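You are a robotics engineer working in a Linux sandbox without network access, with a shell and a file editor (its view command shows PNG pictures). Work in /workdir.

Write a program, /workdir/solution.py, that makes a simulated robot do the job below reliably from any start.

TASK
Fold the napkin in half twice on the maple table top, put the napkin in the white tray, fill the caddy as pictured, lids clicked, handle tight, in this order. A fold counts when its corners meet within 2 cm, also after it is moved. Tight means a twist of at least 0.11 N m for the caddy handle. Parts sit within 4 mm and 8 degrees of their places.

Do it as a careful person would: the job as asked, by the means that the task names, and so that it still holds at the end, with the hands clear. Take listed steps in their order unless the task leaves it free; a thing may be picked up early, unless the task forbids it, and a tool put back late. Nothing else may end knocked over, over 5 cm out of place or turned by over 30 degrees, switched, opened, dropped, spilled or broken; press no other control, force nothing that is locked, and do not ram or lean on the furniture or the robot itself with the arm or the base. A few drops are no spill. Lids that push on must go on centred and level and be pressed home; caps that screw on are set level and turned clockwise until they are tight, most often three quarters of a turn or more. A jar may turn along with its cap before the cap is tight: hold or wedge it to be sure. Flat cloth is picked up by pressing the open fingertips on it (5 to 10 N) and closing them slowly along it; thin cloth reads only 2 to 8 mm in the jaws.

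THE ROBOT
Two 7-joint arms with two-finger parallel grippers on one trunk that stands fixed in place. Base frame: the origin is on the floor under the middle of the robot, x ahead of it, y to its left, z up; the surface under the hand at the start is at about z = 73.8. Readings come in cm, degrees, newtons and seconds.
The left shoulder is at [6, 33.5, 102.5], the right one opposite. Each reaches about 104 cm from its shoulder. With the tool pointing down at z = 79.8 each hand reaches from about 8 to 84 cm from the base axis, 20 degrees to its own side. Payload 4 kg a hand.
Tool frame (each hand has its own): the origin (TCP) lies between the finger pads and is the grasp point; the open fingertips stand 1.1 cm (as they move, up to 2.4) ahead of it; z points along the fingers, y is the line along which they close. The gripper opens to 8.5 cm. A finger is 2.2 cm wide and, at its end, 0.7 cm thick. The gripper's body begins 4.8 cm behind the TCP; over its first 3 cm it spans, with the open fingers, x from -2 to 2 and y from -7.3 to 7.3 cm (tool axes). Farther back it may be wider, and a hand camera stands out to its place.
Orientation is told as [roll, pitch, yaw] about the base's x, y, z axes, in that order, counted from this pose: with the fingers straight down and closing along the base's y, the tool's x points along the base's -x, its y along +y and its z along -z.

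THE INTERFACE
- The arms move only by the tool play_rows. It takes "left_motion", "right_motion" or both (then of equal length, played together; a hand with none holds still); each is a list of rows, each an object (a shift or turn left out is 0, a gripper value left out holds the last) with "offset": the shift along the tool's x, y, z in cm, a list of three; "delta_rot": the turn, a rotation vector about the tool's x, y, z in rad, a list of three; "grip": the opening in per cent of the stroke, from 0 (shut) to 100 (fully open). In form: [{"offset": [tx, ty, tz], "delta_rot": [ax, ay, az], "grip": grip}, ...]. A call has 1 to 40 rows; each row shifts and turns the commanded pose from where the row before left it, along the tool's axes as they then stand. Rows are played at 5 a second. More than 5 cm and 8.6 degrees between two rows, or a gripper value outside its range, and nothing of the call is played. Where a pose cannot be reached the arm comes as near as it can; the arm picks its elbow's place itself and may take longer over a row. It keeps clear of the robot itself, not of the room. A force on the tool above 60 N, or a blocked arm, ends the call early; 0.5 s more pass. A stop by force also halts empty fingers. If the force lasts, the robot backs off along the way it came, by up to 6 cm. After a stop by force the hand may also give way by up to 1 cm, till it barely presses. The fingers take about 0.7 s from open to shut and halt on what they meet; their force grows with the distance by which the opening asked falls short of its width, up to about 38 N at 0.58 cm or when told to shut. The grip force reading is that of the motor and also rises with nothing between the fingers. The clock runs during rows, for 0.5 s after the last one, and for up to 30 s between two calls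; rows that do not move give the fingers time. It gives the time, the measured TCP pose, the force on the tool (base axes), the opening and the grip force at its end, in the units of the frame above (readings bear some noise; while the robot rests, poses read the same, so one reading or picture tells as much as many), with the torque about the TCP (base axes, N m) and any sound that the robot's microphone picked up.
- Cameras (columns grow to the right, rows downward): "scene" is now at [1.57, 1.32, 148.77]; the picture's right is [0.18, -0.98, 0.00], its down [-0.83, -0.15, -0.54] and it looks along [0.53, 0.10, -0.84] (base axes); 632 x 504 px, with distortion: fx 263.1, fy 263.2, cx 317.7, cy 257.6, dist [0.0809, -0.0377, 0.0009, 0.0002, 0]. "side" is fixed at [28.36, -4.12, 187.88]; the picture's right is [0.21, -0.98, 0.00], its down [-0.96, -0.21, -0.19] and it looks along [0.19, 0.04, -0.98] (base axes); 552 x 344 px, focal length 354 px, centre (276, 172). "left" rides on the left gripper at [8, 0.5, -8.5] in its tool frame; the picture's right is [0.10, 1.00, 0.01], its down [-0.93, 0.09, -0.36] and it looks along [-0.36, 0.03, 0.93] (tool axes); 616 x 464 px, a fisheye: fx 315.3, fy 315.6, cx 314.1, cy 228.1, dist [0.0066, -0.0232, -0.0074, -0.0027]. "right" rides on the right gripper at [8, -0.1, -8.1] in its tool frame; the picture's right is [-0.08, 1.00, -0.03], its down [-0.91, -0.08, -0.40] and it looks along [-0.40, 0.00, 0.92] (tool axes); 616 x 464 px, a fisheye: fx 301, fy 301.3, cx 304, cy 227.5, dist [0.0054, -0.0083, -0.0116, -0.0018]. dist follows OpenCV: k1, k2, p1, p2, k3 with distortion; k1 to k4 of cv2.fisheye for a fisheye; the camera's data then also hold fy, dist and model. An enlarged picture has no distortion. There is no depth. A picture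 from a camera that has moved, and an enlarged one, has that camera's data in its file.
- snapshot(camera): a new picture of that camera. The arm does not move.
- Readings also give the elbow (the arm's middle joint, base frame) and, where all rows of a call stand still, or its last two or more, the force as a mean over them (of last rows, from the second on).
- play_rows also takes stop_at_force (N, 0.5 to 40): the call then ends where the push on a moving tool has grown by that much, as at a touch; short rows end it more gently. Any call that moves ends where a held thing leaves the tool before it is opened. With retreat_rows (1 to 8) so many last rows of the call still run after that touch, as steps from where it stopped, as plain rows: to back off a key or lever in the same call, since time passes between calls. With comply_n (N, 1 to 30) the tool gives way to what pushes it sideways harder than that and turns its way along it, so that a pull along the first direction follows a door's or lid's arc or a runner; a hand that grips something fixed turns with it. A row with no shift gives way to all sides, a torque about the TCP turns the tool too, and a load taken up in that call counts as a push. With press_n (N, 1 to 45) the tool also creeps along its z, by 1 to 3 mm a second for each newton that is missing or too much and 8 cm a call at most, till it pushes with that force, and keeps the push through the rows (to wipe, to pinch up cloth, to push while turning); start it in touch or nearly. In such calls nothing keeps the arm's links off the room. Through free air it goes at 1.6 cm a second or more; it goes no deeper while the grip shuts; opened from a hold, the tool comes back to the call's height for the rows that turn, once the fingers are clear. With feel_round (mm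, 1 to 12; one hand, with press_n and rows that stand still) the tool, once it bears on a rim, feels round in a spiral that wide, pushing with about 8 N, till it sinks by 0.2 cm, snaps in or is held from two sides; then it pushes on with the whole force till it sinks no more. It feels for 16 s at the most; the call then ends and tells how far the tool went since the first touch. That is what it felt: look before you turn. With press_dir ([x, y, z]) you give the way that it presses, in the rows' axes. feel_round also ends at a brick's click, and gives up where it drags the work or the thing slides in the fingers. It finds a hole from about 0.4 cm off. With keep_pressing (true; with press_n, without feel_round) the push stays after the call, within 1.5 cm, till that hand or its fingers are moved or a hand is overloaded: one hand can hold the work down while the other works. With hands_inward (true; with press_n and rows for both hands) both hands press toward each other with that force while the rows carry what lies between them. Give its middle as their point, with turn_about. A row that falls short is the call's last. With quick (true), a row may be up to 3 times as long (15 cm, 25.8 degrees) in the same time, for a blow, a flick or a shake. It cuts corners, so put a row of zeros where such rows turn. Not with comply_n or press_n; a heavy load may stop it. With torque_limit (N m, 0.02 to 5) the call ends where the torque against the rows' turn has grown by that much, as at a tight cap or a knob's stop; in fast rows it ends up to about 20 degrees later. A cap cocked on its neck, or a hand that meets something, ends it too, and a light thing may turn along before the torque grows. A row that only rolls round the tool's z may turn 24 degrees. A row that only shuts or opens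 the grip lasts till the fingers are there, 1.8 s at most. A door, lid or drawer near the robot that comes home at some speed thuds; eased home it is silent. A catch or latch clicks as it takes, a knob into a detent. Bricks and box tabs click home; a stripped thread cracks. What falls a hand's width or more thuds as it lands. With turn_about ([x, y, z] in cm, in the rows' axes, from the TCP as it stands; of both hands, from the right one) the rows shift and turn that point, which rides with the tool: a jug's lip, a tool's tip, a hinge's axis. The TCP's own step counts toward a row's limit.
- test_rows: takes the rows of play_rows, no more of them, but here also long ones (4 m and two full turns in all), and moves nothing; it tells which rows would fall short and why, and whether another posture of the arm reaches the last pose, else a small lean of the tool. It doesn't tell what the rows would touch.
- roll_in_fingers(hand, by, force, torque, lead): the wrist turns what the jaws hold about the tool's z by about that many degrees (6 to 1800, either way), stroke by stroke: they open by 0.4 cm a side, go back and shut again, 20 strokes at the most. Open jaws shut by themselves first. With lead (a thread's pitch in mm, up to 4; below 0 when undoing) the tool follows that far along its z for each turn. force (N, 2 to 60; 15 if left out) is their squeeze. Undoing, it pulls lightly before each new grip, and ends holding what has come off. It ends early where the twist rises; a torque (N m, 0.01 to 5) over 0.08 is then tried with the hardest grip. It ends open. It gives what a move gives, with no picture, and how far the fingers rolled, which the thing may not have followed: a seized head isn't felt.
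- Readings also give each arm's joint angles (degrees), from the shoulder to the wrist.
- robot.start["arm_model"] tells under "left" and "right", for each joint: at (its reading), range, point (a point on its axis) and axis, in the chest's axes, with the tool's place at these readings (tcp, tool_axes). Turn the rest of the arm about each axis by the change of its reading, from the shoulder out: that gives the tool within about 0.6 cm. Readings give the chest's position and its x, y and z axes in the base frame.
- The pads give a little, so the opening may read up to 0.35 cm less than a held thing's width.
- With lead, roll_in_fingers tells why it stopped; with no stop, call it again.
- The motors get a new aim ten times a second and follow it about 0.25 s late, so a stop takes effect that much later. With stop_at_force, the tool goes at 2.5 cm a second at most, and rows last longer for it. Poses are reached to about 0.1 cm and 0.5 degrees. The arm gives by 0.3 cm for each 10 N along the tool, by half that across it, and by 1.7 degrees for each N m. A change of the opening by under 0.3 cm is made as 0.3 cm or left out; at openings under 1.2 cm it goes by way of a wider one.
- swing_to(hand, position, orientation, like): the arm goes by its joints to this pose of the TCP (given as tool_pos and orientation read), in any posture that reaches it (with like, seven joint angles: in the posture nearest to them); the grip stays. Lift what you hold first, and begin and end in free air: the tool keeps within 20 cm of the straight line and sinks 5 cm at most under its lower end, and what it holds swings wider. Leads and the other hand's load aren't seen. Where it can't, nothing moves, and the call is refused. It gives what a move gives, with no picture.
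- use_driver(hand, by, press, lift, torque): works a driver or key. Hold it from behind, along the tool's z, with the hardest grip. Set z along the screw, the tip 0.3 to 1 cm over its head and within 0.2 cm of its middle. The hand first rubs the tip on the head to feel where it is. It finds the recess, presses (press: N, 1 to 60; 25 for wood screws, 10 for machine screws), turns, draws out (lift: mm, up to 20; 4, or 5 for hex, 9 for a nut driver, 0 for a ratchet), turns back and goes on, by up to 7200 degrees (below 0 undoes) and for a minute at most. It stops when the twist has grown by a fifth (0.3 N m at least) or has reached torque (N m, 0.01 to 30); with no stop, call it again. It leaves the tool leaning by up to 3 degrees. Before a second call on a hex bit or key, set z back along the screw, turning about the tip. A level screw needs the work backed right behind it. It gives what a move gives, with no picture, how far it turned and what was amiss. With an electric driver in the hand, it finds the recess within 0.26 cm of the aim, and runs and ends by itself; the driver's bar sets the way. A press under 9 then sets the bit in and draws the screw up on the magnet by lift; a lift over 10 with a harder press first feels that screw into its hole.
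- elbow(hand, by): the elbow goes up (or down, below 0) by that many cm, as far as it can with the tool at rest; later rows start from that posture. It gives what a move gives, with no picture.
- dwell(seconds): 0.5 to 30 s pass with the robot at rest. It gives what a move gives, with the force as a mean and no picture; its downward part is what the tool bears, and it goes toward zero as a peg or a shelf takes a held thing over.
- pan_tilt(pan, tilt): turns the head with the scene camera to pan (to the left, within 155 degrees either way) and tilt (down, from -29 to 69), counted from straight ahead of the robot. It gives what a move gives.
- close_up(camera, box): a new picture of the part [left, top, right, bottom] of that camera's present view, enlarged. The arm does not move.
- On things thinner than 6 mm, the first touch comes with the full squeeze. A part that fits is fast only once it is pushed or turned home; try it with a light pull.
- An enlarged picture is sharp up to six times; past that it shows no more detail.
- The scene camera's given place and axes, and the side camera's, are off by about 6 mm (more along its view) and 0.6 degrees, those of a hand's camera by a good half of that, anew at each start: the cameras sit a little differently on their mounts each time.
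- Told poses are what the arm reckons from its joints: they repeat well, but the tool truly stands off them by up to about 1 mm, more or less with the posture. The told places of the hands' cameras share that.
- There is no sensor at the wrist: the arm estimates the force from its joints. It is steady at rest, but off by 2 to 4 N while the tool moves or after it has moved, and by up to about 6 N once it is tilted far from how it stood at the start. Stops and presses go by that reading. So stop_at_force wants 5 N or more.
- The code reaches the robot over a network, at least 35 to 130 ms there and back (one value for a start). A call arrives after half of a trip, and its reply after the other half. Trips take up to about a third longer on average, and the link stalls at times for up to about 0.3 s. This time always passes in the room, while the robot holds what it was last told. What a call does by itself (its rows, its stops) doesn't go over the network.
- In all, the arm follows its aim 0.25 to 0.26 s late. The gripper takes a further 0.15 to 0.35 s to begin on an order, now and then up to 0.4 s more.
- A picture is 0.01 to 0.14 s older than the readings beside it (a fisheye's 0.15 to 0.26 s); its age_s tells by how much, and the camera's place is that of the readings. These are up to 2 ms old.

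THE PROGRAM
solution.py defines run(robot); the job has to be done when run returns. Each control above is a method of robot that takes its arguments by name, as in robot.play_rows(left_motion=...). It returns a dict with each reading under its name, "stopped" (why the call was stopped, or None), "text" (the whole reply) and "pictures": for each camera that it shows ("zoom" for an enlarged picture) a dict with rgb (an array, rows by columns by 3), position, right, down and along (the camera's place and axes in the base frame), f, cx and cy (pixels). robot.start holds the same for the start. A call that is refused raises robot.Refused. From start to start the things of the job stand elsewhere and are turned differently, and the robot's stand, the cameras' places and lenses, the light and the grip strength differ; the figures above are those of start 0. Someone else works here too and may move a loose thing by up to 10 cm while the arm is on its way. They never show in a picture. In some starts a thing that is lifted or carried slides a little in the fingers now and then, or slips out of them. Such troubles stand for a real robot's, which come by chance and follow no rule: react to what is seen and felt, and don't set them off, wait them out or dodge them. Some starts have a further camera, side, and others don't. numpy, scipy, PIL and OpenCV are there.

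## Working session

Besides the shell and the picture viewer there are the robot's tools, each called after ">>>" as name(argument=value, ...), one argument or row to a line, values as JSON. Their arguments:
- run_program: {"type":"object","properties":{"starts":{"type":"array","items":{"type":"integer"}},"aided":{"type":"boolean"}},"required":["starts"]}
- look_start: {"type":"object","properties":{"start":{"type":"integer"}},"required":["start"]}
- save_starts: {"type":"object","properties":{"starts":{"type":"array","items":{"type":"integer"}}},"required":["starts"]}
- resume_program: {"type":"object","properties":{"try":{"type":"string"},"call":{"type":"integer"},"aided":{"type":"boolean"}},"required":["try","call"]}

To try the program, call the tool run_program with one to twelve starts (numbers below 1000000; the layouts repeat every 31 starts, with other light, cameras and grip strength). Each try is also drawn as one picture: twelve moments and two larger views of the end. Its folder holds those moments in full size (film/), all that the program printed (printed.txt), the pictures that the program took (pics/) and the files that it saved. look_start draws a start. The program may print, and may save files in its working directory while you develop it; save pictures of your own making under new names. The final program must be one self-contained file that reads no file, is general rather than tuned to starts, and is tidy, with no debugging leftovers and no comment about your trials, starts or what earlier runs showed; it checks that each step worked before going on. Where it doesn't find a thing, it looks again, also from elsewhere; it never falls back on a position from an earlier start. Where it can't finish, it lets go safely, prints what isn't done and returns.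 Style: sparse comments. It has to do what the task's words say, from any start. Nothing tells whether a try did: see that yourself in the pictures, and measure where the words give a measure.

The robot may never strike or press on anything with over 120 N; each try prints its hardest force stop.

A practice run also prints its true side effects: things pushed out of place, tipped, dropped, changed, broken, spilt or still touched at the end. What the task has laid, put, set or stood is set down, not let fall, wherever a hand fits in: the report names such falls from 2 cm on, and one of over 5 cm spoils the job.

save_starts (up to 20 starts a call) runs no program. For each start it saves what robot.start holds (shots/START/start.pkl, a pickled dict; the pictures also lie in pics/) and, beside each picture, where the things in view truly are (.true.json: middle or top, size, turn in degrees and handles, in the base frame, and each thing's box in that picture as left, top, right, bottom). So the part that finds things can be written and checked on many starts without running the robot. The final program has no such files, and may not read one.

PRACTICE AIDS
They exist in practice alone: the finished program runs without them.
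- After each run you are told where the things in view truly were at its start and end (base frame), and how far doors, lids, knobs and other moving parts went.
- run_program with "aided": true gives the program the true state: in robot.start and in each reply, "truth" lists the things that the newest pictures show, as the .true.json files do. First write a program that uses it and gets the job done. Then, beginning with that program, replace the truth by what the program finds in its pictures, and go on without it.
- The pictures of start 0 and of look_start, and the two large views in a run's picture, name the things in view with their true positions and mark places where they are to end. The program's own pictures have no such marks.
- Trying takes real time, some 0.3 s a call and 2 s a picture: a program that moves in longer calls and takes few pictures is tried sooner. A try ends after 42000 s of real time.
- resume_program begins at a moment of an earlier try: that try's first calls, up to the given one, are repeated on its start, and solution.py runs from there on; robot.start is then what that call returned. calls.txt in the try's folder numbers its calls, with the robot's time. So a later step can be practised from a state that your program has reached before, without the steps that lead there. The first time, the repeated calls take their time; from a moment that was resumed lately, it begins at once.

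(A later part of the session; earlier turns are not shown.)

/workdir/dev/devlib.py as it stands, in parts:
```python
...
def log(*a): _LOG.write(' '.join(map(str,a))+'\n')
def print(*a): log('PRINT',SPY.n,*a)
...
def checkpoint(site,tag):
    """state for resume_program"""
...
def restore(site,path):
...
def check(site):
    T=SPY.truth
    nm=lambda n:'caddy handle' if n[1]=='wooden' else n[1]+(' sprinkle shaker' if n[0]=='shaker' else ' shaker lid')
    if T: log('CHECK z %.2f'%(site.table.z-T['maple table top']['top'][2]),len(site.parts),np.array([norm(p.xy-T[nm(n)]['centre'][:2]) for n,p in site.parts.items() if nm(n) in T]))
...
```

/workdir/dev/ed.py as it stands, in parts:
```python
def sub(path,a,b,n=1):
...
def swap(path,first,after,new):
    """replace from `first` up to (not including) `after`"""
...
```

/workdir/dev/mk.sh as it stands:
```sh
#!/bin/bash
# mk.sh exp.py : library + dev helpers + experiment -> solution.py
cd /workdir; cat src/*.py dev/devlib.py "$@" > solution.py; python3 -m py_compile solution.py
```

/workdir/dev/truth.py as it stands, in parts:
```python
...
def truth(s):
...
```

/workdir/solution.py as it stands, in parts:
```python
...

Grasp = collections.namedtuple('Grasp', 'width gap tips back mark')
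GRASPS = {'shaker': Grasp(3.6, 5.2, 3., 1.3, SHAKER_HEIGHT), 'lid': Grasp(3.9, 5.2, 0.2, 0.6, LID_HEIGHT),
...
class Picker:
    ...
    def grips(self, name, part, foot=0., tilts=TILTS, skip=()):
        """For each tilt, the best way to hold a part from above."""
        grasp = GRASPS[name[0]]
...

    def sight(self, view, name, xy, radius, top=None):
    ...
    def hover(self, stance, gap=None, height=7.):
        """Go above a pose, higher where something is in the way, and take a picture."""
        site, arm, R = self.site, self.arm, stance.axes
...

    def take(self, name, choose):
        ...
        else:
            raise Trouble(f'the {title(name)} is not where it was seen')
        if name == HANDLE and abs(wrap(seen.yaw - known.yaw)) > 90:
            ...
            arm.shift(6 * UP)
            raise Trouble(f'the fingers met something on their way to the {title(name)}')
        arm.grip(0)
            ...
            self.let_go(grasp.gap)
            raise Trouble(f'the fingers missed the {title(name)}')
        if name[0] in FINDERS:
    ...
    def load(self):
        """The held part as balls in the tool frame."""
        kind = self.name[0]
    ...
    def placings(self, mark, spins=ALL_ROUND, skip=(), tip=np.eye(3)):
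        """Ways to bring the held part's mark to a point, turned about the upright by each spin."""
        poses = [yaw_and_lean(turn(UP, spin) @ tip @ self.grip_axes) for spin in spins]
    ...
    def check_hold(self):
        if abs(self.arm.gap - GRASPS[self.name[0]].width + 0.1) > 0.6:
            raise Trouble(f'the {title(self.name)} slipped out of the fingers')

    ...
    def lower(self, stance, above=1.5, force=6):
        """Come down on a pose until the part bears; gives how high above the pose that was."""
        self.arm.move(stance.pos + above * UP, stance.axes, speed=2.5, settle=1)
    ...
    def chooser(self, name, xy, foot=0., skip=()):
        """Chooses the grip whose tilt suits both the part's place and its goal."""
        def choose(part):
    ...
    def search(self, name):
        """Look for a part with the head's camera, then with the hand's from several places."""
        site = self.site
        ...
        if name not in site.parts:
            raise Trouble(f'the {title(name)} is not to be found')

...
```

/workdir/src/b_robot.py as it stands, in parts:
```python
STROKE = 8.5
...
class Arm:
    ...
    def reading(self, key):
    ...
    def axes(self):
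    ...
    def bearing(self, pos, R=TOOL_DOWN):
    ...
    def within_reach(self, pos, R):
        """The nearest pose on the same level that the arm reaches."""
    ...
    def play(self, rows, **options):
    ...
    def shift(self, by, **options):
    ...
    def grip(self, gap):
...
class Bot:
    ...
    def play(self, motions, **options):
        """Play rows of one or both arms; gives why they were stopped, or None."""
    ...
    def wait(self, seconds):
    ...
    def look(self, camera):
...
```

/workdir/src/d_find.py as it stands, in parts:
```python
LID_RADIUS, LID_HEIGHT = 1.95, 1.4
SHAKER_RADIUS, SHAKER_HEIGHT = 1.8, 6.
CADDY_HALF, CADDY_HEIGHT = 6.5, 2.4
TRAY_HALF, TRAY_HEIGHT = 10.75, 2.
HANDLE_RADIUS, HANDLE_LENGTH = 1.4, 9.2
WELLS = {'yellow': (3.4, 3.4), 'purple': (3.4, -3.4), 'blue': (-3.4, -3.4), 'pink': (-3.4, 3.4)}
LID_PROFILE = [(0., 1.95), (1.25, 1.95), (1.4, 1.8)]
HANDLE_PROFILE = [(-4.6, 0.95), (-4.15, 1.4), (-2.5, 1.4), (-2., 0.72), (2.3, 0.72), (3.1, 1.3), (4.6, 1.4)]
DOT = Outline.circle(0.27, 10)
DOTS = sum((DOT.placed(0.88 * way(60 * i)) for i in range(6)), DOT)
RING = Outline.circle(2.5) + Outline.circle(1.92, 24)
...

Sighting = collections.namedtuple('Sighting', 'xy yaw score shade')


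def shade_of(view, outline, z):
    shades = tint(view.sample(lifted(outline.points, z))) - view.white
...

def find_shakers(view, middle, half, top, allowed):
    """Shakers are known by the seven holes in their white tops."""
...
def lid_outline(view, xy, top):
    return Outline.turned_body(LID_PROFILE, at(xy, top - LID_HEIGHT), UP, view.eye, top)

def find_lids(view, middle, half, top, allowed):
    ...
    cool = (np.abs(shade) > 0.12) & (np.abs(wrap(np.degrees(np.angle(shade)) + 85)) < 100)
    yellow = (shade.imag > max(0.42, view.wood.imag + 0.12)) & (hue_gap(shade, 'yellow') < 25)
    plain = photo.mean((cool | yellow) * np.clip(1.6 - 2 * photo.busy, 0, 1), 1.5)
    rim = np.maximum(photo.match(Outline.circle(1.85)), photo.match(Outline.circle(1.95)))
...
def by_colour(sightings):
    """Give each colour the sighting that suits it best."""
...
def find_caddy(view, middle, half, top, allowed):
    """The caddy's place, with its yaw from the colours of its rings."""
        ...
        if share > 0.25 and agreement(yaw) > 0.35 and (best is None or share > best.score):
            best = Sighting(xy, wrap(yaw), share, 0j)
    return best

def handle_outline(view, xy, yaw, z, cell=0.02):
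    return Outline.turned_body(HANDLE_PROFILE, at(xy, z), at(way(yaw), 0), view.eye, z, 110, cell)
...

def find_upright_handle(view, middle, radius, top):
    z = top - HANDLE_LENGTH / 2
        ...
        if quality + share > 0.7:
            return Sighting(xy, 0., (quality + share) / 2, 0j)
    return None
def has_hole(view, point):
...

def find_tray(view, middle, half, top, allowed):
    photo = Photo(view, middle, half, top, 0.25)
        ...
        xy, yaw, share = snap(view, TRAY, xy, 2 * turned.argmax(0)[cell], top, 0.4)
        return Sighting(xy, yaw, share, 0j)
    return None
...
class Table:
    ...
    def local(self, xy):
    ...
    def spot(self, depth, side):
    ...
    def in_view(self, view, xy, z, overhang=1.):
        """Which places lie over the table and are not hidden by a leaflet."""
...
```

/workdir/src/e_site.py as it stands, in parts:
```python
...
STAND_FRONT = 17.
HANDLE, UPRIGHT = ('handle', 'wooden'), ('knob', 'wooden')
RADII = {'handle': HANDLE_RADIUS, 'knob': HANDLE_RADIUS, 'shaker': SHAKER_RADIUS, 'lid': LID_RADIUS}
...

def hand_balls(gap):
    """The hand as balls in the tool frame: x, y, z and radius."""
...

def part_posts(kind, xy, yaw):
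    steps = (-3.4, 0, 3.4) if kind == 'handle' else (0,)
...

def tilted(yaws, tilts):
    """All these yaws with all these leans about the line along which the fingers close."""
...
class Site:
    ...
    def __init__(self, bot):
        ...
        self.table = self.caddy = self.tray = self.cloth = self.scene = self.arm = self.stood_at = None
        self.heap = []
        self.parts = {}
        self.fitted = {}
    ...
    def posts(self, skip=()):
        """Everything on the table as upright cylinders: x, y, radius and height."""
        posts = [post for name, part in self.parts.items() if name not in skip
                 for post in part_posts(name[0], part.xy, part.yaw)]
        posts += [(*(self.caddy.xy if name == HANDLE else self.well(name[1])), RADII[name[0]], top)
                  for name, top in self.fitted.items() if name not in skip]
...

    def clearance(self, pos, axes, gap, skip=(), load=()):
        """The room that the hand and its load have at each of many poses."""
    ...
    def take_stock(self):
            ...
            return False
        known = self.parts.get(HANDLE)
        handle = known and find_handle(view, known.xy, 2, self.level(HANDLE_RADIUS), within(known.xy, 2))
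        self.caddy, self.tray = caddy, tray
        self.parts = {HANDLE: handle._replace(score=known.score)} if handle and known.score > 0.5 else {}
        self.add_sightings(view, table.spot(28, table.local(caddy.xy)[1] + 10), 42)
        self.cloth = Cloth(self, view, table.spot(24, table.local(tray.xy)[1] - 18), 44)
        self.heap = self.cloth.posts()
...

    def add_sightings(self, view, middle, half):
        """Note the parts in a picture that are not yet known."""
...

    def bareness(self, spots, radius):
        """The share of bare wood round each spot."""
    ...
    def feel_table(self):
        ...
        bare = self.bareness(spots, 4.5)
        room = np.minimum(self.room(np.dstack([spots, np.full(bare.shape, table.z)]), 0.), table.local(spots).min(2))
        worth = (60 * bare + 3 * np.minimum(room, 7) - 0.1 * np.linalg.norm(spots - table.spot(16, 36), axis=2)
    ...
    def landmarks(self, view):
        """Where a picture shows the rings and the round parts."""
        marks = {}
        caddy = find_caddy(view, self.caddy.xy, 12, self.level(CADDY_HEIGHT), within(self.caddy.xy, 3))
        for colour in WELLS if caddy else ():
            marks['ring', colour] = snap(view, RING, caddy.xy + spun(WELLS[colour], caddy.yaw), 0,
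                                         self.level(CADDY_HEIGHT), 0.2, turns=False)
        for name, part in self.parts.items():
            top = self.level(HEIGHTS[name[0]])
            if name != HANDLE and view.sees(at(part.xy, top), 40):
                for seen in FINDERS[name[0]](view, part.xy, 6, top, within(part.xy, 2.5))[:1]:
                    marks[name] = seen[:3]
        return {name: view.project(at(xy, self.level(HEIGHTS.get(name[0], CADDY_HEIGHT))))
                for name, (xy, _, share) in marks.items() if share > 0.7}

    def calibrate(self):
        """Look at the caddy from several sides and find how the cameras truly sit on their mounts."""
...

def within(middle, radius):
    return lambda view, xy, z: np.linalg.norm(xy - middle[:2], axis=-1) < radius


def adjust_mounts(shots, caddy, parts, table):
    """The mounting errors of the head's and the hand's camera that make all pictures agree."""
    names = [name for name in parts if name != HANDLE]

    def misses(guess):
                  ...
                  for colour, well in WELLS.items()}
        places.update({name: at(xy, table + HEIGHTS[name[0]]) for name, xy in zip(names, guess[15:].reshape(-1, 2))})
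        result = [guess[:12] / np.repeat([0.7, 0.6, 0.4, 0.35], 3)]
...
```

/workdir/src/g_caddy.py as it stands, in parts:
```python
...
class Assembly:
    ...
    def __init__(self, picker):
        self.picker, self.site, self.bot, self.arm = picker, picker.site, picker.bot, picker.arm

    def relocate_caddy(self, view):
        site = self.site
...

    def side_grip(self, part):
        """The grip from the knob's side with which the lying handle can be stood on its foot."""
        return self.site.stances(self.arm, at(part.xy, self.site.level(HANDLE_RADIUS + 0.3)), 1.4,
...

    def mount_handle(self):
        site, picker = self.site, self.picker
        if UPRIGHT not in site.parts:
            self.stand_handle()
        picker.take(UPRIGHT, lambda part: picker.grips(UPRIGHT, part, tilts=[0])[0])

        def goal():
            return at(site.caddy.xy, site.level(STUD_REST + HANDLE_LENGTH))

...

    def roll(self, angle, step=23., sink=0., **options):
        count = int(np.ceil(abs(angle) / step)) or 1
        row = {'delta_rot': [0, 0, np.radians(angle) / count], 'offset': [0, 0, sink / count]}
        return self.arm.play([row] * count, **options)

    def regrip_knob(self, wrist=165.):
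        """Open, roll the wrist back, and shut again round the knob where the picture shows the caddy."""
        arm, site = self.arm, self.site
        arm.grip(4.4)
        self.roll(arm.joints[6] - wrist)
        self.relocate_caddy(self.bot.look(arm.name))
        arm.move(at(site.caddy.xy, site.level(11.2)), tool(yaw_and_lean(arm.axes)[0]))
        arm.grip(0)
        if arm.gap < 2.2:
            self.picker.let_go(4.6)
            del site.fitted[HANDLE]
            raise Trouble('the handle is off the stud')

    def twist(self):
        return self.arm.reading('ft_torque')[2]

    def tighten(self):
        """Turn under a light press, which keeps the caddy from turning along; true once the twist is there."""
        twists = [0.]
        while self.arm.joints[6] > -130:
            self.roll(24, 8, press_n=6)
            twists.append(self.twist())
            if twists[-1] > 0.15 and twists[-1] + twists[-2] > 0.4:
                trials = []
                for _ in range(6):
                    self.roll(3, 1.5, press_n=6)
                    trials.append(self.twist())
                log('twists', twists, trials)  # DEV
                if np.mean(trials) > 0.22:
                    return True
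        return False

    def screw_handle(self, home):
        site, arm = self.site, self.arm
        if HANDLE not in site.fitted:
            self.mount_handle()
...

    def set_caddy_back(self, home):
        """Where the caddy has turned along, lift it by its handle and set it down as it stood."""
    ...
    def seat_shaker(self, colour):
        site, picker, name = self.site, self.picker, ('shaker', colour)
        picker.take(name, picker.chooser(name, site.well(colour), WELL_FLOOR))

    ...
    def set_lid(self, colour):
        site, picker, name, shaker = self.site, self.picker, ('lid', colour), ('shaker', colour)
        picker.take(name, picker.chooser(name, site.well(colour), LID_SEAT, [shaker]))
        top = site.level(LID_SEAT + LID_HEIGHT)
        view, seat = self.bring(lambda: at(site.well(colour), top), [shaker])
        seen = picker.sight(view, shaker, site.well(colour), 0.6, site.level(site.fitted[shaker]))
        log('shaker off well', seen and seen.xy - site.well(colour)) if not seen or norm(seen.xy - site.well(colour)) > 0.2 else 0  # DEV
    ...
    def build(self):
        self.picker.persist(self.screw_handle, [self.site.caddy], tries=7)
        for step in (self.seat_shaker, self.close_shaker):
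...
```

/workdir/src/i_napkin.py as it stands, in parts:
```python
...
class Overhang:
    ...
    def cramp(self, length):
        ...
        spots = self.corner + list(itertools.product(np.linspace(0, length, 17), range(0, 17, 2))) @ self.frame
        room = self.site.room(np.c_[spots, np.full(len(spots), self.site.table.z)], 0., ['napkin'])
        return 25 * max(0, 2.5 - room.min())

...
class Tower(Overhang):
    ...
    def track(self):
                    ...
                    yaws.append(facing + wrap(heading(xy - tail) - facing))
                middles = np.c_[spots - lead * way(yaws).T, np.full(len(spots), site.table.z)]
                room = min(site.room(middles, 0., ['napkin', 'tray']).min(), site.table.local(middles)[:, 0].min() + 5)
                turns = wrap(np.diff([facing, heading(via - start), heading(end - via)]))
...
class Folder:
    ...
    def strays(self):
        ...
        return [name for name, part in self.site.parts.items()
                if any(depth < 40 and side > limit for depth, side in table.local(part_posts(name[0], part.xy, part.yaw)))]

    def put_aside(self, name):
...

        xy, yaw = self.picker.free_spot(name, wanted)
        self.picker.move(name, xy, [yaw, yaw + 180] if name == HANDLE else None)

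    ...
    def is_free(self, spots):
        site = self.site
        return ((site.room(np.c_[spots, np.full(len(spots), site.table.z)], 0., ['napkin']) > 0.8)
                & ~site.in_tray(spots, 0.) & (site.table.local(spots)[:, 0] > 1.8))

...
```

View /workdir/pics/m.png

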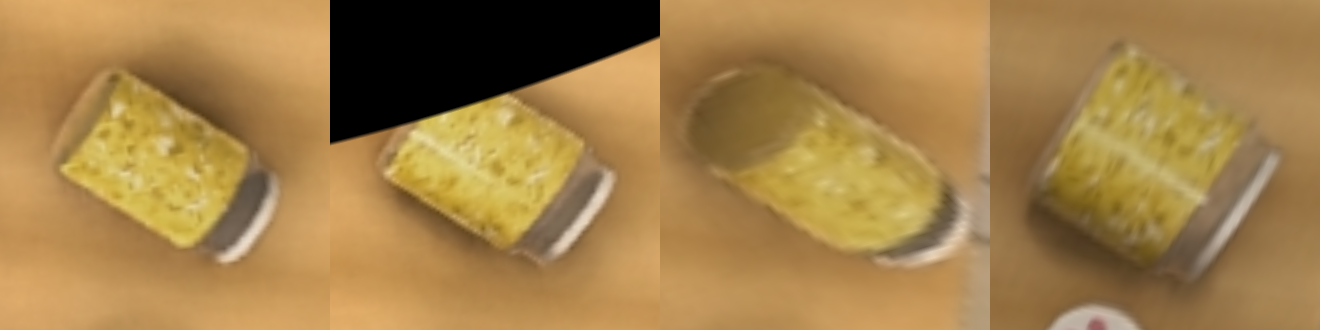

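```bash
cd /workdir && rm -rf src_v6 && cp -r src src_v6 && cat dev/ed.py && cat > /tmp/e.py <<'E'
exec(open('dev/ed.py').read())
# ---- finders
sub('d',"Sighting = collections.namedtuple('Sighting', 'xy yaw score shade')","Sighting = collections.namedtuple('Sighting', 'xy yaw score shade foot', defaults=[1., 0j, 0.])")
sub('d',"DOT = Outline","FILLING_PROFILE = [(-2.3, 1.7), (2.3, 1.7)]\nDOT = Outline")
sub('d',"LID_PROFILE = [(0., 1.95), (1.25, 1.95), (1.4, 1.8)]","LID_PROFILE = [(-0.7, 1.8), (-0.55, 1.95), (0.7, 1.95)]")
sub('d',"Outline.turned_body(LID_PROFILE, at(xy, top - LID_HEIGHT), UP, view.eye, top)","Outline.turned_body(LID_PROFILE, at(xy, top - LID_HEIGHT / 2), -UP, view.eye, top)")
sub('d',"Sighting(xy, wrap(yaw), share, 0j)","Sighting(xy, wrap(yaw), share)")
sub('d',"Sighting(xy, 0., (quality + share) / 2, 0j)","Sighting(xy, 0., (quality + share) / 2)")
sub('d',"Sighting(xy, yaw, share, 0j)","Sighting(xy, yaw, share)")
sub('d',"""    yellow = (shade.imag > max(0.42, view.wood.imag + 0.12)) & (hue_gap(shade, 'yellow') < 25)
    plain = photo.mean((cool | yellow) * np""","""    plain = photo.mean((cool | has_colour(view, shade, 'yellow')) * np""")
sub('d',"def find_shakers(","""def has_colour(view, shade, colour):
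    if colour == 'wooden':
        return is_warm(shade)
    if colour == 'yellow':
        return (shade.imag > max(0.42, view.wood.imag + 0.12)) & (hue_gap(shade, colour) < 25)
    return (np.abs(shade) > 0.1) & (hue_gap(shade, colour) < 35)


def find_shakers(""")
swap('d',"def handle_outline(","def find_upright_handle(",'''def find_lying(view, middle, half, z, allowed, profile, colour):
    """A turned body on its side; its yaw points from its top to its foot."""
    def outline(xy, yaw, cell):
        return Outline.turned_body(profile, at(xy, z), at(way(yaw), 0), view.eye, z, 110, cell)

    def matches(photo, centre, yaws, likely, count):
        turned = np.array([photo.match(outline(centre, yaw, 0.05)) for yaw in yaws])
        return [Sighting(xy, yaws[turned.argmax(0)[cell]], quality)
                for xy, cell, quality in photo.peaks(turned.max(0) * likely, 0., count)]

    def fit(xy, yaw):
        photo = Photo(view, xy, 9, z, floor=0.2)
        best = matches(photo, xy, yaw + np.arange(-8, 9, 2), within(xy, 1.5)(view, photo.xy, z), 1)[0]
        xy, more, share = snap(view, outline(best.xy, best.yaw, 0.02), best.xy, 0, z, 0.25)
        return Sighting(xy, wrap(best.yaw + more), (best.score + share) / 2)

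    blocks = int(np.ceil(half / 11))
    steps = (np.arange(blocks) * 2 + 1 - blocks) * half / blocks
    guesses = []
    for centre in np.array(list(itertools.product(steps, steps))) + middle:
        photo = Photo(view, centre, half / blocks + 6, z, 0.12, floor=0.2)
        likely = allowed(view, photo.xy, z) & (photo.mean(has_colour(view, photo.tint, colour), 0.6) > 0.8)
        likely &= np.abs(photo.xy - centre).max(2) <= half / blocks
        if likely.any():
            guesses += matches(photo, centre, np.arange(0, 180, 6), likely, 3)
    guesses = sorted(guesses, key=lambda guess: -guess.score)[:5]
    fits = [fit(guess.xy, guess.yaw + flip) for guess in guesses if guess.score > 0.05 for flip in (0, 180)]
    return max((body for body in fits if body.score > 0.4), key=lambda body: body.score, default=None)


def find_lying_shaker(view, middle, half, z, allowed, colour):
    """A shaker on its side shows its coloured filling, with the white top beyond one end."""
    filling = find_lying(view, middle, half, z, allowed, FILLING_PROFILE, colour)
    if not filling:
        return None

    def paleness(yaw):
        arch = 1.5 * way(np.arange(40, 141, 10)).T @ [at(way(yaw + 90), 0), UP]
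        return max(np.median(view.sample(at(filling.xy - back * way(yaw), z) + arch).min(1)) for back in (3.3, 3.45, 3.6))

    yaw = max(filling.yaw, filling.yaw + 180, key=paleness)
    return filling._replace(xy=filling.xy - 0.6 * way(yaw), yaw=yaw)


''')
sub('d',"def shade_of(","""def within(middle, radius):
    return lambda view, xy, z: np.linalg.norm(xy - middle[:2], axis=-1) < radius


def shade_of(""")
sub('d',"""def find_tray(""","""def is_hollow(view, xy, top):
    return False


def find_tray(""")

# ---- site
sub('e',"""def within(middle, radius):
    return lambda view, xy, z: np.linalg.norm(xy - middle[:2], axis=-1) < radius


""","")
swap('e',"HANDLE, UPRIGHT =","def hand_balls(",'''HANDLE, LYING_HANDLE = ('handle', 'wooden'), ('lying handle', 'wooden')
FINDERS = {'shaker': find_shakers, 'lid': find_lids}

Stance = collections.namedtuple('Stance', 'cost pos axes')

# A part's mark is the point on it that the pictures give; tipped is what a quarter turn makes of it.
Kind = collections.namedtuple('Kind', 'radius height length mark tipped')
KINDS = {'shaker': Kind(SHAKER_RADIUS, SHAKER_HEIGHT, 0, SHAKER_HEIGHT, None),
         'lid': Kind(LID_RADIUS, LID_HEIGHT, 0, LID_HEIGHT, None),
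         'handle': Kind(HANDLE_RADIUS, HANDLE_LENGTH, 0, HANDLE_LENGTH, None),
         'lying shaker': Kind(SHAKER_RADIUS, 2 * SHAKER_RADIUS, SHAKER_HEIGHT, SHAKER_RADIUS, 'shaker'),
         'lying lid': Kind(LID_RADIUS, 2 * LID_RADIUS, LID_HEIGHT, LID_RADIUS, 'lid'),
         'lying handle': Kind(HANDLE_RADIUS, 2 * HANDLE_RADIUS, HANDLE_LENGTH, HANDLE_RADIUS, 'handle'),
         'upturned lid': Kind(LID_RADIUS, LID_HEIGHT, 0, LID_HEIGHT, 'lying lid')}


''')
swap('e',"def part_posts(","def tilted(",'''def part_posts(name, part):
    kind = KINDS[name[0]]
    end = max(0, kind.length / 2 - 1.2)
    return [(*(part.xy + s * way(part.yaw)), kind.radius + 0.3 * bool(s), part.foot + kind.height) for s in {-end, 0, end}]


''')
sub('e',"""        posts = [post for name, part in self.parts.items() if name not in skip
                 for post in part_posts(name[0], part.xy, part.yaw)]""","""        posts = [post for name, part in self.parts.items() if name not in skip for post in part_posts(name, part)]""")
sub('e',"RADII[name[0]], top)","KINDS[name[0]].radius, top)")
sub('e',"        self.heap = []\n","        self.heap, self.refuted = [], []\n")
swap('e',"        known = self.parts.get(HANDLE)","        self.add_sightings(view, table.spot(28, table",'''        self.caddy, self.tray = caddy, tray
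        self.parts = {name: part for name, part in self.parts.items()
                      if name[0] not in FINDERS and part.score > 0.5 and self.sight(view, name, part.xy, 1., part.foot)}
''')
swap('e',"    def add_sightings(","    def bareness(",'''    def sight(self, view, name, middle, radius, foot=0., allowed=None):
        """Where a picture shows this part round about a place, or None."""
        (kind, colour), allowed = name, allowed or within(middle, radius)
        z = self.level(foot + KINDS[kind].mark)
        if name == HANDLE:
            seen = find_upright_handle(view, middle, radius, z)
        elif kind == 'lying shaker':
            seen = find_lying_shaker(view, middle, radius, z, allowed, colour)
        elif KINDS[kind].length:
            seen = find_lying(view, middle, radius, z, allowed, LID_PROFILE if colour in HUES else HANDLE_PROFILE, colour)
        else:
            found = FINDERS[kind.split()[-1]](view, middle, radius + 4, z, allowed)
            seen = next((part for part in found if hue_gap(part.shade, colour) < 40), None)
        return seen and seen._replace(foot=foot)

    def state_of(self, name):
        """The name under which a part is known, whichever way up it is, or None."""
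        return next((other for other in (*self.parts, *self.fitted)
                     if other[1] == name[1] and other[0].split()[-1] == name[0].split()[-1]), None)

    def add_sightings(self, view, middle, half):
        """Note the parts in a picture that are not yet known."""
        for kind, find in FINDERS.items():
            seen = by_colour(find(view, middle, half, self.level(KINDS[kind].mark), self.unclaimed))
            self.parts.update({(kind, colour): part for colour, part in seen.items() if not self.state_of((kind, colour))})
        self.add_fallen(view, HANDLE, middle, half)

    def add_fallen(self, view, name, middle, half):
        """Look for a missing part on its side, also on top of the caddy."""
        if self.state_of(name):
            return
        lying = (f'lying {name[0].split()[-1]}', name[1])
        seen = [(lying, self.sight(view, lying, middle, half, 0., self.off_tray))]
        if name[1] in HUES or self.stood_at is not None:
            seen.append((lying, self.sight(view, lying, self.caddy.xy, CADDY_HALF, CADDY_HEIGHT, self.on_caddy)))
        if name[1] not in HUES and self.stood_at is not None:
            seen.append((HANDLE, self.sight(view, HANDLE, self.stood_at, 12)))
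        name, part = max(seen, key=lambda pair: pair[1].score if pair[1] else 0)
        if part:
            self.parts[name] = part

    def unclaimed(self, view, xy, z):
        """Which places on a level are in view and do not show a thing that is known already."""
        free = self.table.in_view(view, xy, z)
        claims = [(self.caddy.xy, CADDY_HALF, CADDY_HEIGHT), (self.tray.xy, TRAY_HALF, TRAY_HEIGHT)]
        claims += [(part.xy, 1.7, height) for name, part in self.parts.items() if name != LYING_HANDLE
                   for height in np.arange(KINDS[name[0]].height, 0, -1.4)]
        claims += [(self.well(name[1]), 1.7, height) for name, top in self.fitted.items() if name != HANDLE
                   for height in (top, top - 2)]
        for middle, radius, height in claims:
            seen_at = view.eye[:2] + (middle - view.eye[:2]) * (view.eye[2] - z) / (view.eye[2] - self.level(height))
            free &= np.linalg.norm(xy - seen_at, axis=-1) > radius
        return free & (self.table.local(xy)[..., 1] < self.table.local(self.tray.xy)[1] + 5)

    def unrefuted(self, xy):
        return np.all([np.linalg.norm(xy - spot, axis=-1) > 2.5 for spot in self.refuted], axis=0)

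    def off_tray(self, view, xy, z):
        """A strip of wood between the tray and the napkin can look like the handle."""
        return self.unclaimed(view, xy, z) & ~self.in_tray(xy, 4.) & self.unrefuted(xy)

    def on_caddy(self, view, xy, z):
        return within(self.caddy.xy, CADDY_HALF + 1)(view, xy, z) & self.unrefuted(xy)

''')
swap('e',"        for name, part in self.parts.items():\n            top = self.level(HEIGHTS","    def calibrate(",'''        for name, part in self.parts.items():
            top = self.level(KINDS[name[0]].mark)
            if name[0] in FINDERS and view.sees(at(part.xy, top), 40):
                for seen in FINDERS[name[0]](view, part.xy, 6, top, within(part.xy, 2.5))[:1]:
                    marks[name] = at(seen.xy, top), seen.score
        return {name: view.project(point) for name, (point, share) in marks.items() if share > 0.7}

''')
sub('e',"""        marks = {}
        caddy = find_caddy(view, self.caddy.xy, 12, self.level(CADDY_HEIGHT), within(self.caddy.xy, 3))
        for colour in WELLS if caddy else ():
            marks['ring', colour] = snap(view, RING, caddy.xy + spun(WELLS[colour], caddy.yaw), 0,
                                         self.level(CADDY_HEIGHT), 0.2, turns=False)
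""","""        marks, top = {}, self.level(CADDY_HEIGHT)
        caddy = find_caddy(view, self.caddy.xy, 12, top, within(self.caddy.xy, 3))
        for colour in WELLS if caddy else ():
            xy, _, share = snap(view, RING, caddy.xy + spun(WELLS[colour], caddy.yaw), 0, top, 0.2, turns=False)
            marks['ring', colour] = at(xy, top), share
""")
sub('e',"names = [name for name in parts if name != HANDLE]","names = [name for name in parts if name[0] in FINDERS]")
sub('e',"table + HEIGHTS[name[0]])","table + KINDS[name[0]].mark)")
sub('i',"table.local(part_posts(name[0], part.xy, part.yaw))","table.local(part_posts(name, part))")
sub('i',"""        xy, yaw = self.picker.free_spot(name, wanted)
        self.picker.move(name, xy, [yaw, yaw + 180] if name == HANDLE else None)""","""        self.picker.move(name, *self.picker.free_spot(name, wanted))""")
E
python3 /tmp/e.py
cat > src/f_parts.py <<'E'


ALL_ROUND = range(0, 360, 10)
TILTS = range(-40, 41, 5)

Grasp = collections.namedtuple('Grasp', 'width gap tips back')
GRASPS = {'shaker': Grasp(3.6, 5.2, 3., 1.3), 'lying shaker': Grasp(3.6, 5.2, 0.5, 1.3),
          'handle': Grasp(2.75, 4.6, 6.3, 1.6), 'lying handle': Grasp(1.4, 3.2, 0.3, 1.05),
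          'lid': Grasp(3.9, 5.2, 0.2, 0.6), 'lying lid': Grasp(3.9, 5.4, 0.7, 1.2),
          'upturned lid': Grasp(3.9, 5.2, 0.2, 0.6)}


def title(name):
    return f'{name[1]} {name[0].split()[-1]}'


class Picker:
    """Picks up, rights and sets down the small parts."""

    def __init__(self, site):
        self.site, self.bot, self.arm = site, site.bot, site.arm
        self.name = self.offset = self.grip_axes = self.grip_yaw = None

    def grips(self, name, part, tilts=TILTS, skip=()):
        """For each tilt, the best way to hold a part from above."""
        grasp, lying = GRASPS[name[0]], bool(KINDS[name[0]].length)
        if lying:
            yaws, leans = tilted(part.yaw + np.repeat([0, -20, 20, 180, 160, 200], 3), tilts)
            leans += (way(yaws + 90) * np.resize([0, -14, 14], len(yaws))).T
        else:
            yaws, leans = tilted(ALL_ROUND, tilts)
        rise = np.abs(tool(yaws, leans)[:, 2]) @ [1.1, grasp.gap / 2, grasp.back]
        points = at(part.xy, self.site.level(part.foot + grasp.tips)) + np.outer(rise, UP)
        stances = self.site.stances(self.arm, points, tip_reach(grasp.width) - grasp.back, yaws, leans, grasp.gap,
                                    (name, *skip))
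        askew = np.abs(wrap(yaws - part.yaw, 180)) * lying
        stances = [stance._replace(cost=stance.cost + more) for stance, more in zip(stances, askew)]
        each = len(stances) // len(tilts)
        return [min(stances[i:i + each], key=lambda stance: stance.cost) for i in range(0, len(stances), each)]

    def chooser(self, name, xy, foot=0., skip=()):
        """Chooses the grip whose tilt suits both the part's place and its goal."""
        def choose(part):
            pairs = zip(self.grips(name, part), self.grips(name, part._replace(xy=xy, foot=foot), skip=skip))
            return min(pairs, key=lambda pair: pair[0].cost + (not KINDS[name[0]].length) * pair[1].cost)[0]
        return choose

    def hover(self, stance, gap=None, height=7.):
        """Go above a pose, higher where something is in the way, and take a picture."""
        site, arm, R = self.site, self.arm, stance.axes
        carried = ([self.name], self.load()) if self.name else ()
        for more in np.arange(0, 8, 1.5):
            pos = arm.within_reach(stance.pos + (height + more) * UP, R)
            if site.clearance(pos[None], R[None], gap or arm.gap, *carried) > 0.8:
                break
        site.travel(arm, pos, R, gap, *carried)
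        return self.bot.look(arm.name)

    def approach(self, name, choose):
        """Hover over a part and find it in the hand's picture; search for it and right it where need be."""
        site = self.site
        for _ in range(7):
            state = site.state_of(name) or self.search(name)
            if state != name:
                self.tip_over(state)
                continue
            view = self.hover(choose(site.parts[name]), GRASPS[name[0]].gap)
            known = site.parts.pop(name)
            seen = site.sight(view, name, known.xy, 2.5, known.foot)
            if not seen:
                site.refuted += [known.xy] * bool(KINDS[name[0]].length and known.score < 1)
            elif name[0] == 'lid' and is_hollow(view, seen.xy, site.level(LID_HEIGHT)):
                site.parts['upturned lid', name[1]] = seen
            else:
                return seen._replace(yaw=known.yaw + wrap(seen.yaw - known.yaw, 180) * bool(KINDS[name[0]].length))
        raise Trouble(f'the {title(name)} is not where it was seen')

    def take(self, name, choose):
        """Grip a part in the way that choose gives for it."""
        site, arm, grasp = self.site, self.arm, GRASPS[name[0]]
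        site.parts[name] = seen = self.approach(name, choose)
        _, pos, R = choose(seen)
        if angle_between(R, arm.axes) > 12:
            self.hover(Stance(0, pos, R))
        arm.move(pos + 4.5 * UP, R)
        if arm.move(pos, R, speed=0.5, settle=1, stop_at_force=8) and arm.pos[2] > pos[2] + 0.3:
            arm.shift(6 * UP)
            raise Trouble(f'the fingers met something on their way to the {title(name)}')
        arm.grip(0)
        if abs(arm.gap - grasp.width + 0.1) > 0.4:
            self.let_go(max(grasp.gap, arm.gap + 0.6))
            raise Trouble(f'the fingers missed the {title(name)}')
        if name[0] in FINDERS:
            seen = site.sight(self.bot.look(arm.name), name, seen.xy, 1., seen.foot) or seen
        self.offset = arm.axes.T @ (at(seen.xy, site.level(seen.foot + KINDS[name[0]].mark)) - arm.pos) * [1, 0, 1]
        self.name, self.grip_axes = name, arm.axes
        self.grip_yaw = seen.yaw + wrap(heading(arm.axes[:, 1]) + 90 - seen.yaw, 180)
        del site.parts[name]

    def load(self):
        """The held part as balls in the tool frame."""
        kind = KINDS[self.name[0]]
        if kind.length:
            spots = [at(post, 0) for post in part_posts(self.name, Sighting(np.zeros(2), self.grip_yaw))]
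        else:
            spots = [-UP * (kind.height - 1.2), -UP * 0.2]
        return [(*(self.offset + self.grip_axes.T @ spot), kind.radius + 0.2) for spot in spots]

    def placings(self, mark, spins=ALL_ROUND, skip=(), tip=np.eye(3)):
        """Ways to bring the held part's mark to a point, turned about the upright by each spin."""
        poses = [yaw_and_lean(turn(UP, spin) @ tip @ self.grip_axes) for spin in spins]
        yaws, leans = map(np.array, zip(*poses))
        return self.site.stances(self.arm, mark - tool(yaws, leans) @ self.offset, 0, yaws, leans,
                                 GRASPS[self.name[0]].width + 1, (self.name, *skip))

    def is_holding(self):
        return bool(self.name) and abs(self.arm.gap - GRASPS[self.name[0]].width + 0.1) < 0.6

    def check_hold(self):
        if not self.is_holding():
            raise Trouble(f'the {title(self.name)} slipped out of the fingers')

    def has_slid(self, view):
        self.check_hold()
        mark = self.arm.pos + self.arm.axes @ self.offset
        seen = self.site.sight(view, self.name, mark[:2], 1.5, mark[2] - self.site.level(KINDS[self.name[0]].mark))
        log('slid', self.name, seen and (self.arm.axes[:2, :2].T @ (seen.xy - mark[:2]), round(seen.score, 2))) if not seen or norm(seen.xy - mark[:2]) > 0.1 else 0  # DEV
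        return not seen or norm(seen.xy - mark[:2]) > 0.18

    def lower(self, stance, above=1.5, force=6):
        """Come down on a pose until the part bears; gives how high above the pose that was."""
        self.arm.move(stance.pos + above * UP, stance.axes, speed=2.5, settle=1)
        self.check_hold()
        self.arm.move(stance.pos - 0.5 * UP, stance.axes, speed=0.3, stop_at_force=force)
        return self.arm.pos[2] - stance.pos[2]

    def let_go(self, gap=None, rise=6.):
        arm = self.arm
        arm.grip(gap or GRASPS[self.name[0]].width + 1.1)
        arm.move(arm.within_reach(arm.pos + rise * UP, arm.axes), speed=2.5)
        self.name = None

    def set_down(self, xy, yaws):
        name, site, spins = self.name, self.site, np.subtract(yaws, self.grip_yaw)
        stances = self.placings(at(xy, site.level(KINDS[name[0]].mark)), spins)
        best = np.argmin([stance.cost + 0.02 * abs(wrap(spin)) for stance, spin in zip(stances, spins)])
        site.travel(self.arm, stances[best].pos + 2 * UP, stances[best].axes, None, [name], self.load())
        self.lower(stances[best])
        site.parts[name] = Sighting(np.array(xy), yaws[best])
        self.let_go()

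    def move(self, name, xy, yaws):
        self.take(name, self.chooser(name, xy))
        self.set_down(xy, yaws)

    def free_spot(self, name, wanted):
        """The place with the most room among those that wanted rates well, and the ways a part may face there."""
        site, lying = self.site, bool(KINDS[name[0]].length)
        spots = np.array([site.table.spot(depth, side) for depth in range(4, 42) for side in range(4, 60)])
        far = np.linalg.norm(spots - self.arm.shoulder[:2], axis=1)
        handy = 3 * site.bareness(spots, 3.) - 0.1 * np.maximum(0, 33 - far) - 0.6 * np.maximum(0, far - 68)
        options = []
        for yaw in site.table.yaw + np.arange(0, 180 if lying else 1, 30):
            ends = [(spots + (x, y), radius) for x, y, radius, _ in part_posts(name, Sighting(np.zeros(2), yaw))]
            room = np.min([np.minimum(site.room_at(xy, [name]) - radius, site.table.local(xy).min(1) - 3.5)
                           for xy, radius in ends], axis=0)
            worth = np.minimum(room, 3.5) + 8 * np.minimum(room, 1) + np.min([wanted(xy) for xy, _ in ends], 0) + handy
            options.append((worth.max(), spots[worth.argmax()], yaw + np.arange(0, 360, 180 if lying else 10)))
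        return max(options, key=lambda option: option[0])[1:]

    def side_grip(self, name, part):
        """The slanting grip with which a lying part can be tipped onto its foot."""
        point = at(part.xy, self.site.level(max(1.7, KINDS[name[0]].mark)))
        return self.site.stances(self.arm, point, 1.4, *tilted([part.yaw + 180], [-50]), GRASPS[name[0]].gap, [name])[0]

    def stage(self, name):
        """A clear place and direction for a part in which the side grip is easy."""
        site, options = self.site, []
        for depth, side in itertools.product(range(8, 34, 4), range(10, 60, 4)):
            xy = site.table.spot(depth, side)
            room, far = site.room_at(xy, [name]), max(0, norm(xy - self.arm.shoulder[:2]) - 58)
            for turned in range(-75, 76, 25) if room > 4.5 else ():
                part = Sighting(xy, self.arm.bearing(xy) + turned)
                cramp = 20 * max(0, 6 - room) - 2 * min(room, 11) - min(depth, 12)
                options.append((self.side_grip(name, part).cost + cramp + far, part))
        if not options:
            raise Trouble(f'there is no room to right the {title(name)}')
        return min(options, key=lambda option: option[0])[1]

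    def foot_is_ahead(self, name, part):
        """Look at the end that should be the foot; the handle's has the screw hole."""
        site = self.site
        point = at(part.xy + (7 if name == LYING_HANDLE else -6) * way(part.yaw), site.level(8.5))
        view = self.hover(site.stance(self.arm, point, 0, *tilted([part.yaw + 180], range(-20, 21, 5)), 6.), 6., 0)
        seen = site.sight(view, name, part.xy, 2.5)
        if not seen:
            raise Trouble(f'the {title(name)} is not where it was laid')
        if name == LYING_HANDLE:
            return has_hole(view, at(seen.xy + HANDLE_LENGTH / 2 * way(part.yaw), site.level(HANDLE_RADIUS)))
        return abs(wrap(seen.yaw - part.yaw)) < 90

    def lay_ready(self, name):
        site, stage = self.site, self.stage(name)
        for _ in range(3):
            self.move(name, stage.xy, [stage.yaw])
            if name[0].endswith('lid') or self.foot_is_ahead(name, stage):
                return
            site.parts[name] = stage._replace(yaw=stage.yaw + 180)
        raise Trouble(f'the foot of the {title(name)} is not to be seen')

    def tip_over(self, name, is_ready=False):
        """Give a part a quarter turn toward the way it should stand."""
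        site, arm, kind = self.site, self.arm, KINDS[name[0]]
        if not kind.tipped:
            raise Trouble(f'the {title(name)} does not lie as it seemed to')
        if not is_ready:
            self.lay_ready(name)
        self.take(name, functools.partial(self.side_grip, name))
        xy = (arm.pos + arm.axes @ self.offset)[:2]
        upward = turn(at(way(self.grip_yaw + 90), 0), 90)
        spins = ALL_ROUND if kind.length else [0]
        stances = self.placings(at(xy, site.level(kind.length / 2 or kind.radius)), spins, tip=upward)
        stance = stances[np.argmin([stance.cost + 0.05 * abs(wrap(spin)) for stance, spin in zip(stances, spins)])]
        if arm.shift(4.5 * UP, speed=2) or arm.move(stance.pos + 2 * UP, stance.axes):
            raise Trouble(f'the {title(name)} slipped while it was tipped')
        self.lower(stance, force=5)
        arm.grip(max(4., GRASPS[name[0]].gap))
        self.name, tipped = None, (kind.tipped, name[1])
        arm.move(arm.within_reach(arm.pos - 5 * arm.axes[:, 2] + 2 * UP, arm.axes), speed=1.5)
        site.parts[tipped] = Sighting(xy, self.grip_yaw)
        if tipped == HANDLE:
            site.stood_at = xy
        if KINDS[kind.tipped].tipped:
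            self.tip_over(tipped, True)

    def search(self, name):
        """Look for a part with the head's camera, then with the hand's from several places."""
        site = self.site
        site.survey()
        site.add_fallen(site.scene, name, site.table.spot(28, 31), 33)
        for depth, side in ((26, 14), (10, 18), (30, 38), (12, 44)):
            if site.state_of(name):
                break
            point = at(site.table.spot(depth, side), site.level(24))
            view = self.hover(site.stance(self.arm, point, 0, *tilted(ALL_ROUND, TILTS), STROKE), STROKE, 0)
            site.add_sightings(view, point[:2], 22)
            site.add_fallen(view, name, point[:2], 22)
        if not site.state_of(name):
            site.refuted = []
            raise Trouble(f'the {title(name)} is not to be found')
        return site.state_of(name)

    def recover(self):
        """After a mishap: set down what is still held, or take stock again."""
        self.bot.wait(1.)
        if self.name and self.arm.gap > 0.8:
            here = self.arm.pos[:2]
            self.set_down(*self.free_spot(self.name, lambda spots: -0.1 * np.linalg.norm(spots - here, axis=1)))
        else:
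            self.name = None
            self.site.survey()

    def persist(self, step, *arguments, tries=6):
        for attempt in range(tries):
            try:
                if attempt:
                    self.recover()
                return step(*arguments)
            except Trouble as trouble:
                if attempt == tries - 1:
                    raise
                print(f'{trouble}; trying again')
E
cat > /tmp/e.py <<'E'
exec(open('dev/ed.py').read())
sub('e',"    def clearance(",'''    def room_at(self, xy, skip=()):
        return self.room(np.insert(np.asarray(xy, float), 2, self.table.z, axis=-1), 0., skip)

    def clearance(''')
sub('e',"self.room(np.dstack([spots, np.full(bare.shape, table.z)]), 0.)","self.room_at(spots)")
sub('i',"""        room = self.site.room(np.c_[spots, np.full(len(spots), self.site.table.z)], 0., ['napkin'])
        return 25 * max(0, 2.5 - room.min())""","""        return 25 * max(0, 2.5 - self.site.room_at(spots, ['napkin']).min())""")
sub('i',"""                middles = np.c_[spots - lead * way(yaws).T, np.full(len(spots), site.table.z)]
                room = min(site.room(middles, 0., ['napkin', 'tray']).min()""","""                middles = spots - lead * way(yaws).T
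                room = min(site.room_at(middles, ['napkin', 'tray']).min()""")
sub('i',"""        return ((site.room(np.c_[spots, np.full(len(spots), site.table.z)], 0., ['napkin']) > 0.8)
                & ~site.in_tray(spots, 0.) & (site.table.local(spots)[:, 0] > 1.8))""","""        return (site.room_at(spots, ['napkin']) > 0.8) & ~site.in_tray(spots, 0.) & (site.table.local(spots)[:, 0] > 1.8)""")
swap('g',"    def side_grip(","        def goal():\n            return at(site.caddy.xy",'''    def mount_handle(self):
        site, picker = self.site, self.picker
        picker.take(HANDLE, lambda part: picker.grips(HANDLE, part, [0])[0])

''')
swap('g',"    def roll(","    def set_caddy_back(",'''    def roll(self, angle, step=23., sink=0., **options):
        count = int(np.ceil(abs(angle) / step)) or 1
        row = {'delta_rot': [0, 0, np.radians(angle) / count], 'offset': [0, 0, sink / count]}
        return self.arm.play([row] * count, **options)

    def wound(self):
        """How far the wrist has rolled clockwise from its middle."""
        return self.arm.side * self.arm.joints[6]

    def regrip_knob(self, wound=-160.):
        """Open, roll the wrist back, and shut again round the knob where the picture shows the caddy."""
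        arm, site = self.arm, self.site
        arm.grip(4.4)
        self.roll(wound - self.wound())
        self.relocate_caddy(self.bot.look(arm.name))
        arm.move(at(site.caddy.xy, site.level(11.2)), tool(yaw_and_lean(arm.axes)[0]))
        arm.grip(0)
        if arm.gap < 2.2:
            self.picker.let_go(4.6)
            raise Trouble('the fingers missed the knob')

    def twist_of(self, angle, step):
        self.roll(angle, step, press_n=6)
        return self.arm.reading('ft_torque')[2]

    def tighten(self):
        """Turn under a light press, which keeps the caddy from turning along; true once the twist is there."""
        twists = [0.]
        while len(twists) < 15 and self.wound() < 105:
            twists.append(self.twist_of(24, 8))
            if twists[-1] > 0.15 and twists[-1] + twists[-2] > 0.36:
                twist = np.mean([self.twist_of(3, 1.5) for _ in range(10)])
                log('twists', np.array(twists), round(twist, 2))  # DEV
                if twist > 0.18:
                    return True
        return False

    def spin_on(self):
        """Run the handle down its thread in long strokes, as long as the caddy does not turn along."""
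        left = 360 * FREE_TURNS
        for _ in range(9):
            before = self.site.caddy.yaw
            self.regrip_knob()
            if left < 20 or abs(wrap(self.site.caddy.yaw - before)) > 15:
                break
            angle = min(left, 155 - self.wound())
            self.arm.play([{'offset': [0, 0, 0.1]}])
            self.roll(angle, sink=THREAD_PITCH * angle / 360)
            left -= angle

    def return_to_knob(self):
        site, picker = self.site, self.picker
        for _ in range(3):
            view = picker.hover(picker.grips(HANDLE, site.caddy._replace(foot=STUD_REST), [0])[0], 4.6)
            if self.relocate_caddy(view) < 0.5:
                break
        if not site.sight(view, HANDLE, site.caddy.xy, 1., STUD_REST - 0.3):
            del site.fitted[HANDLE]
            raise Trouble('the handle is off the stud')
        self.regrip_knob()

    def screw_handle(self):
        if HANDLE in self.site.fitted:
            self.return_to_knob()
        else:
            self.mount_handle()
            self.home = self.site.caddy
            self.spin_on()
        for _ in range(10):
            if self.tighten():
                return self.set_caddy_back()
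            self.regrip_knob()
        self.picker.let_go(4.6)
        raise Trouble('the handle does not get tight')

''')
sub('g',"def set_caddy_back(self, home):","def set_caddy_back(self):")
sub('g',"""        arm, site = self.arm, self.site
        self.regrip_knob(-60.)""","""        arm, site, home = self.arm, self.site, self.home
        self.regrip_knob(60.)""")
sub('g',"picker.bot, picker.arm\n","picker.bot, picker.arm\n        self.home = self.site.caddy\n")
sub('g',"picker.sight(view, shaker, site.well(colour), 0.6, site.level(site.fitted[shaker]))","site.sight(view, shaker, site.well(colour), 0.6, WELL_FLOOR)")
sub('g',"self.picker.persist(self.screw_handle, [self.site.caddy], tries=7)","self.picker.persist(self.screw_handle, tries=8)")
E
python3 /tmp/e.py; grep -n "UPRIGHT\|HEIGHTS\|RADII\|find_handle\|picker.sight" src/*.py; python3 -m pyflakes <(cat src/*.py) 2>&1 | grep -v "'log'\|snapshot\|corners\|hanging\|SPY" | head
```

```text
def sub(path,a,b,n=1):
    path='/workdir/src/'+[f for f in __import__('os').listdir('/workdir/src') if f.startswith(path)][0] if len(path)==1 else path
    s=open(path).read(); assert s.count(a)>=1,(path,a); open(path,'w').write(s.replace(a,b) if n==0 else s.replace(a,b,n))
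def swap(path,first,after,new):
    """replace from `first` up to (not including) `after`"""
    path='/workdir/src/'+[f for f in __import__('os').listdir('/workdir/src') if f.startswith(path)][0] if len(path)==1 else path
    s=open(path).read(); i=s.index(first); j=s.index(after,i) if after else len(s); open(path,'w').write(s[:i]+new+s[j:])
python3.13: No module named pyflakes
```

```bash
cd /workdir && cat > /tmp/e.py <<'E'
exec(open('dev/ed.py').read())
sub('e',"""        self.parts = {name: part for name, part in self.parts.items()
                      if name[0] not in FINDERS and part.score > 0.5 and self.sight(view, name, part.xy, 1., part.foot)}
""","""        known, self.parts = self.parts, {}
        for name, part in known.items():
            seen = name[0] not in FINDERS and part.score > 0.5 and self.sight(view, name, part.xy, 2., part.foot)
            if seen:
                self.parts[name] = part._replace(xy=seen.xy)
""")
sub('f',"def grips(self, name, part, tilts=TILTS, skip=()):","def grips(self, name, part, tilts=TILTS, skip=(), facing=0.):")
sub('f',"part.yaw + np.repeat([0, -20, 20, 180, 160, 200], 3)","part.yaw + facing + np.repeat([0, -20, 20], 3)")
swap('f',"    def chooser(","    def hover(",'''    def chooser(self, name, goal, skip=()):
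        """Chooses the grip that suits both the part's place and its goal."""
        lying = bool(KINDS[name[0]].length)

        def choose(part):
            pairs = [pair for facing in (0, 180)[:1 + lying]
                     for pair in zip(self.grips(name, part, facing=facing), self.grips(name, goal, TILTS, skip, facing))]
            return min(pairs, key=lambda pair: pair[0].cost + (0.3 if lying else 1) * pair[1].cost)[0]
        return choose

''')
sub('f',"self.take(name, self.chooser(name, xy))","self.take(name, self.chooser(name, Sighting(xy, yaws[0])))")
sub('f',"""            self.move(name, stage.xy, [stage.yaw])
            if name[0].endswith('lid') or self.foot_is_ahead(name, stage):
                return""","""            self.move(name, stage.xy, [stage.yaw] if KINDS[name[0]].length else ALL_ROUND)
            site.parts[name] = stage
            if name[0].endswith('lid') or self.foot_is_ahead(name, stage):
                return""")
sub('g',"picker.chooser(name, site.well(colour), WELL_FLOOR)","picker.chooser(name, Sighting(site.well(colour), 0., foot=WELL_FLOOR))")
sub('g',"picker.chooser(name, site.well(colour), LID_SEAT, [shaker])","picker.chooser(name, Sighting(site.well(colour), 0., foot=LID_SEAT), [shaker])")
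sub('dev/devlib.py',"nm=lambda n:'caddy handle' if n[1]=='wooden' else n[1]+(' sprinkle shaker' if n[0]=='shaker' else ' shaker lid')","nm=lambda n:'caddy handle' if n[1]=='wooden' else n[1]+(' sprinkle shaker' if n[0].endswith('shaker') else ' shaker lid')")
E
python3 /tmp/e.py
cat > dev/u1.py <<'E'
def tr(site,n):
    site.bot.look(site.arm.name); t=SPY.truth[n]; log('TRUE',n,site.table.local(t['centre']).round(1),round(t['centre'][2]-site.table.z,2),{k:v for k,v in t.items() if k not in('name','centre','box','size')},'call',SPY.n)
@guarded
def run(bot):
    site=Site(bot); restore(site,'/workdir/runs/081_start103/state_cal.pkl'); SPY.n=155; site.fitted[HANDLE]=11.6; site.parts.pop(('handle','wooden'),0); site.survey()
    p=Picker(site); A=Assembly(p)
    A.seat_shaker('yellow'); tr(site,'yellow sprinkle shaker')
    for c in ('yellow','blue'):
        site.parts['upturned lid',c]=site.parts.pop(('lid',c))
        p.tip_over(('upturned lid',c))
        n=('lid',c); part=site.parts[n]
        for tilt in (-25,0,25):
            v=p.hover(p.grips(n,part,[tilt])[0],5.2); pickle.dump((v.__dict__,part.xy),open(f'v_{c}{tilt}.pkl','wb'))
        tr(site,c+' shaker lid')
    site.survey(); log(list(site.parts)); checkpoint(site,'flip')
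E
dev/mk.sh dev/u1.py
```

```text
(no output)
```

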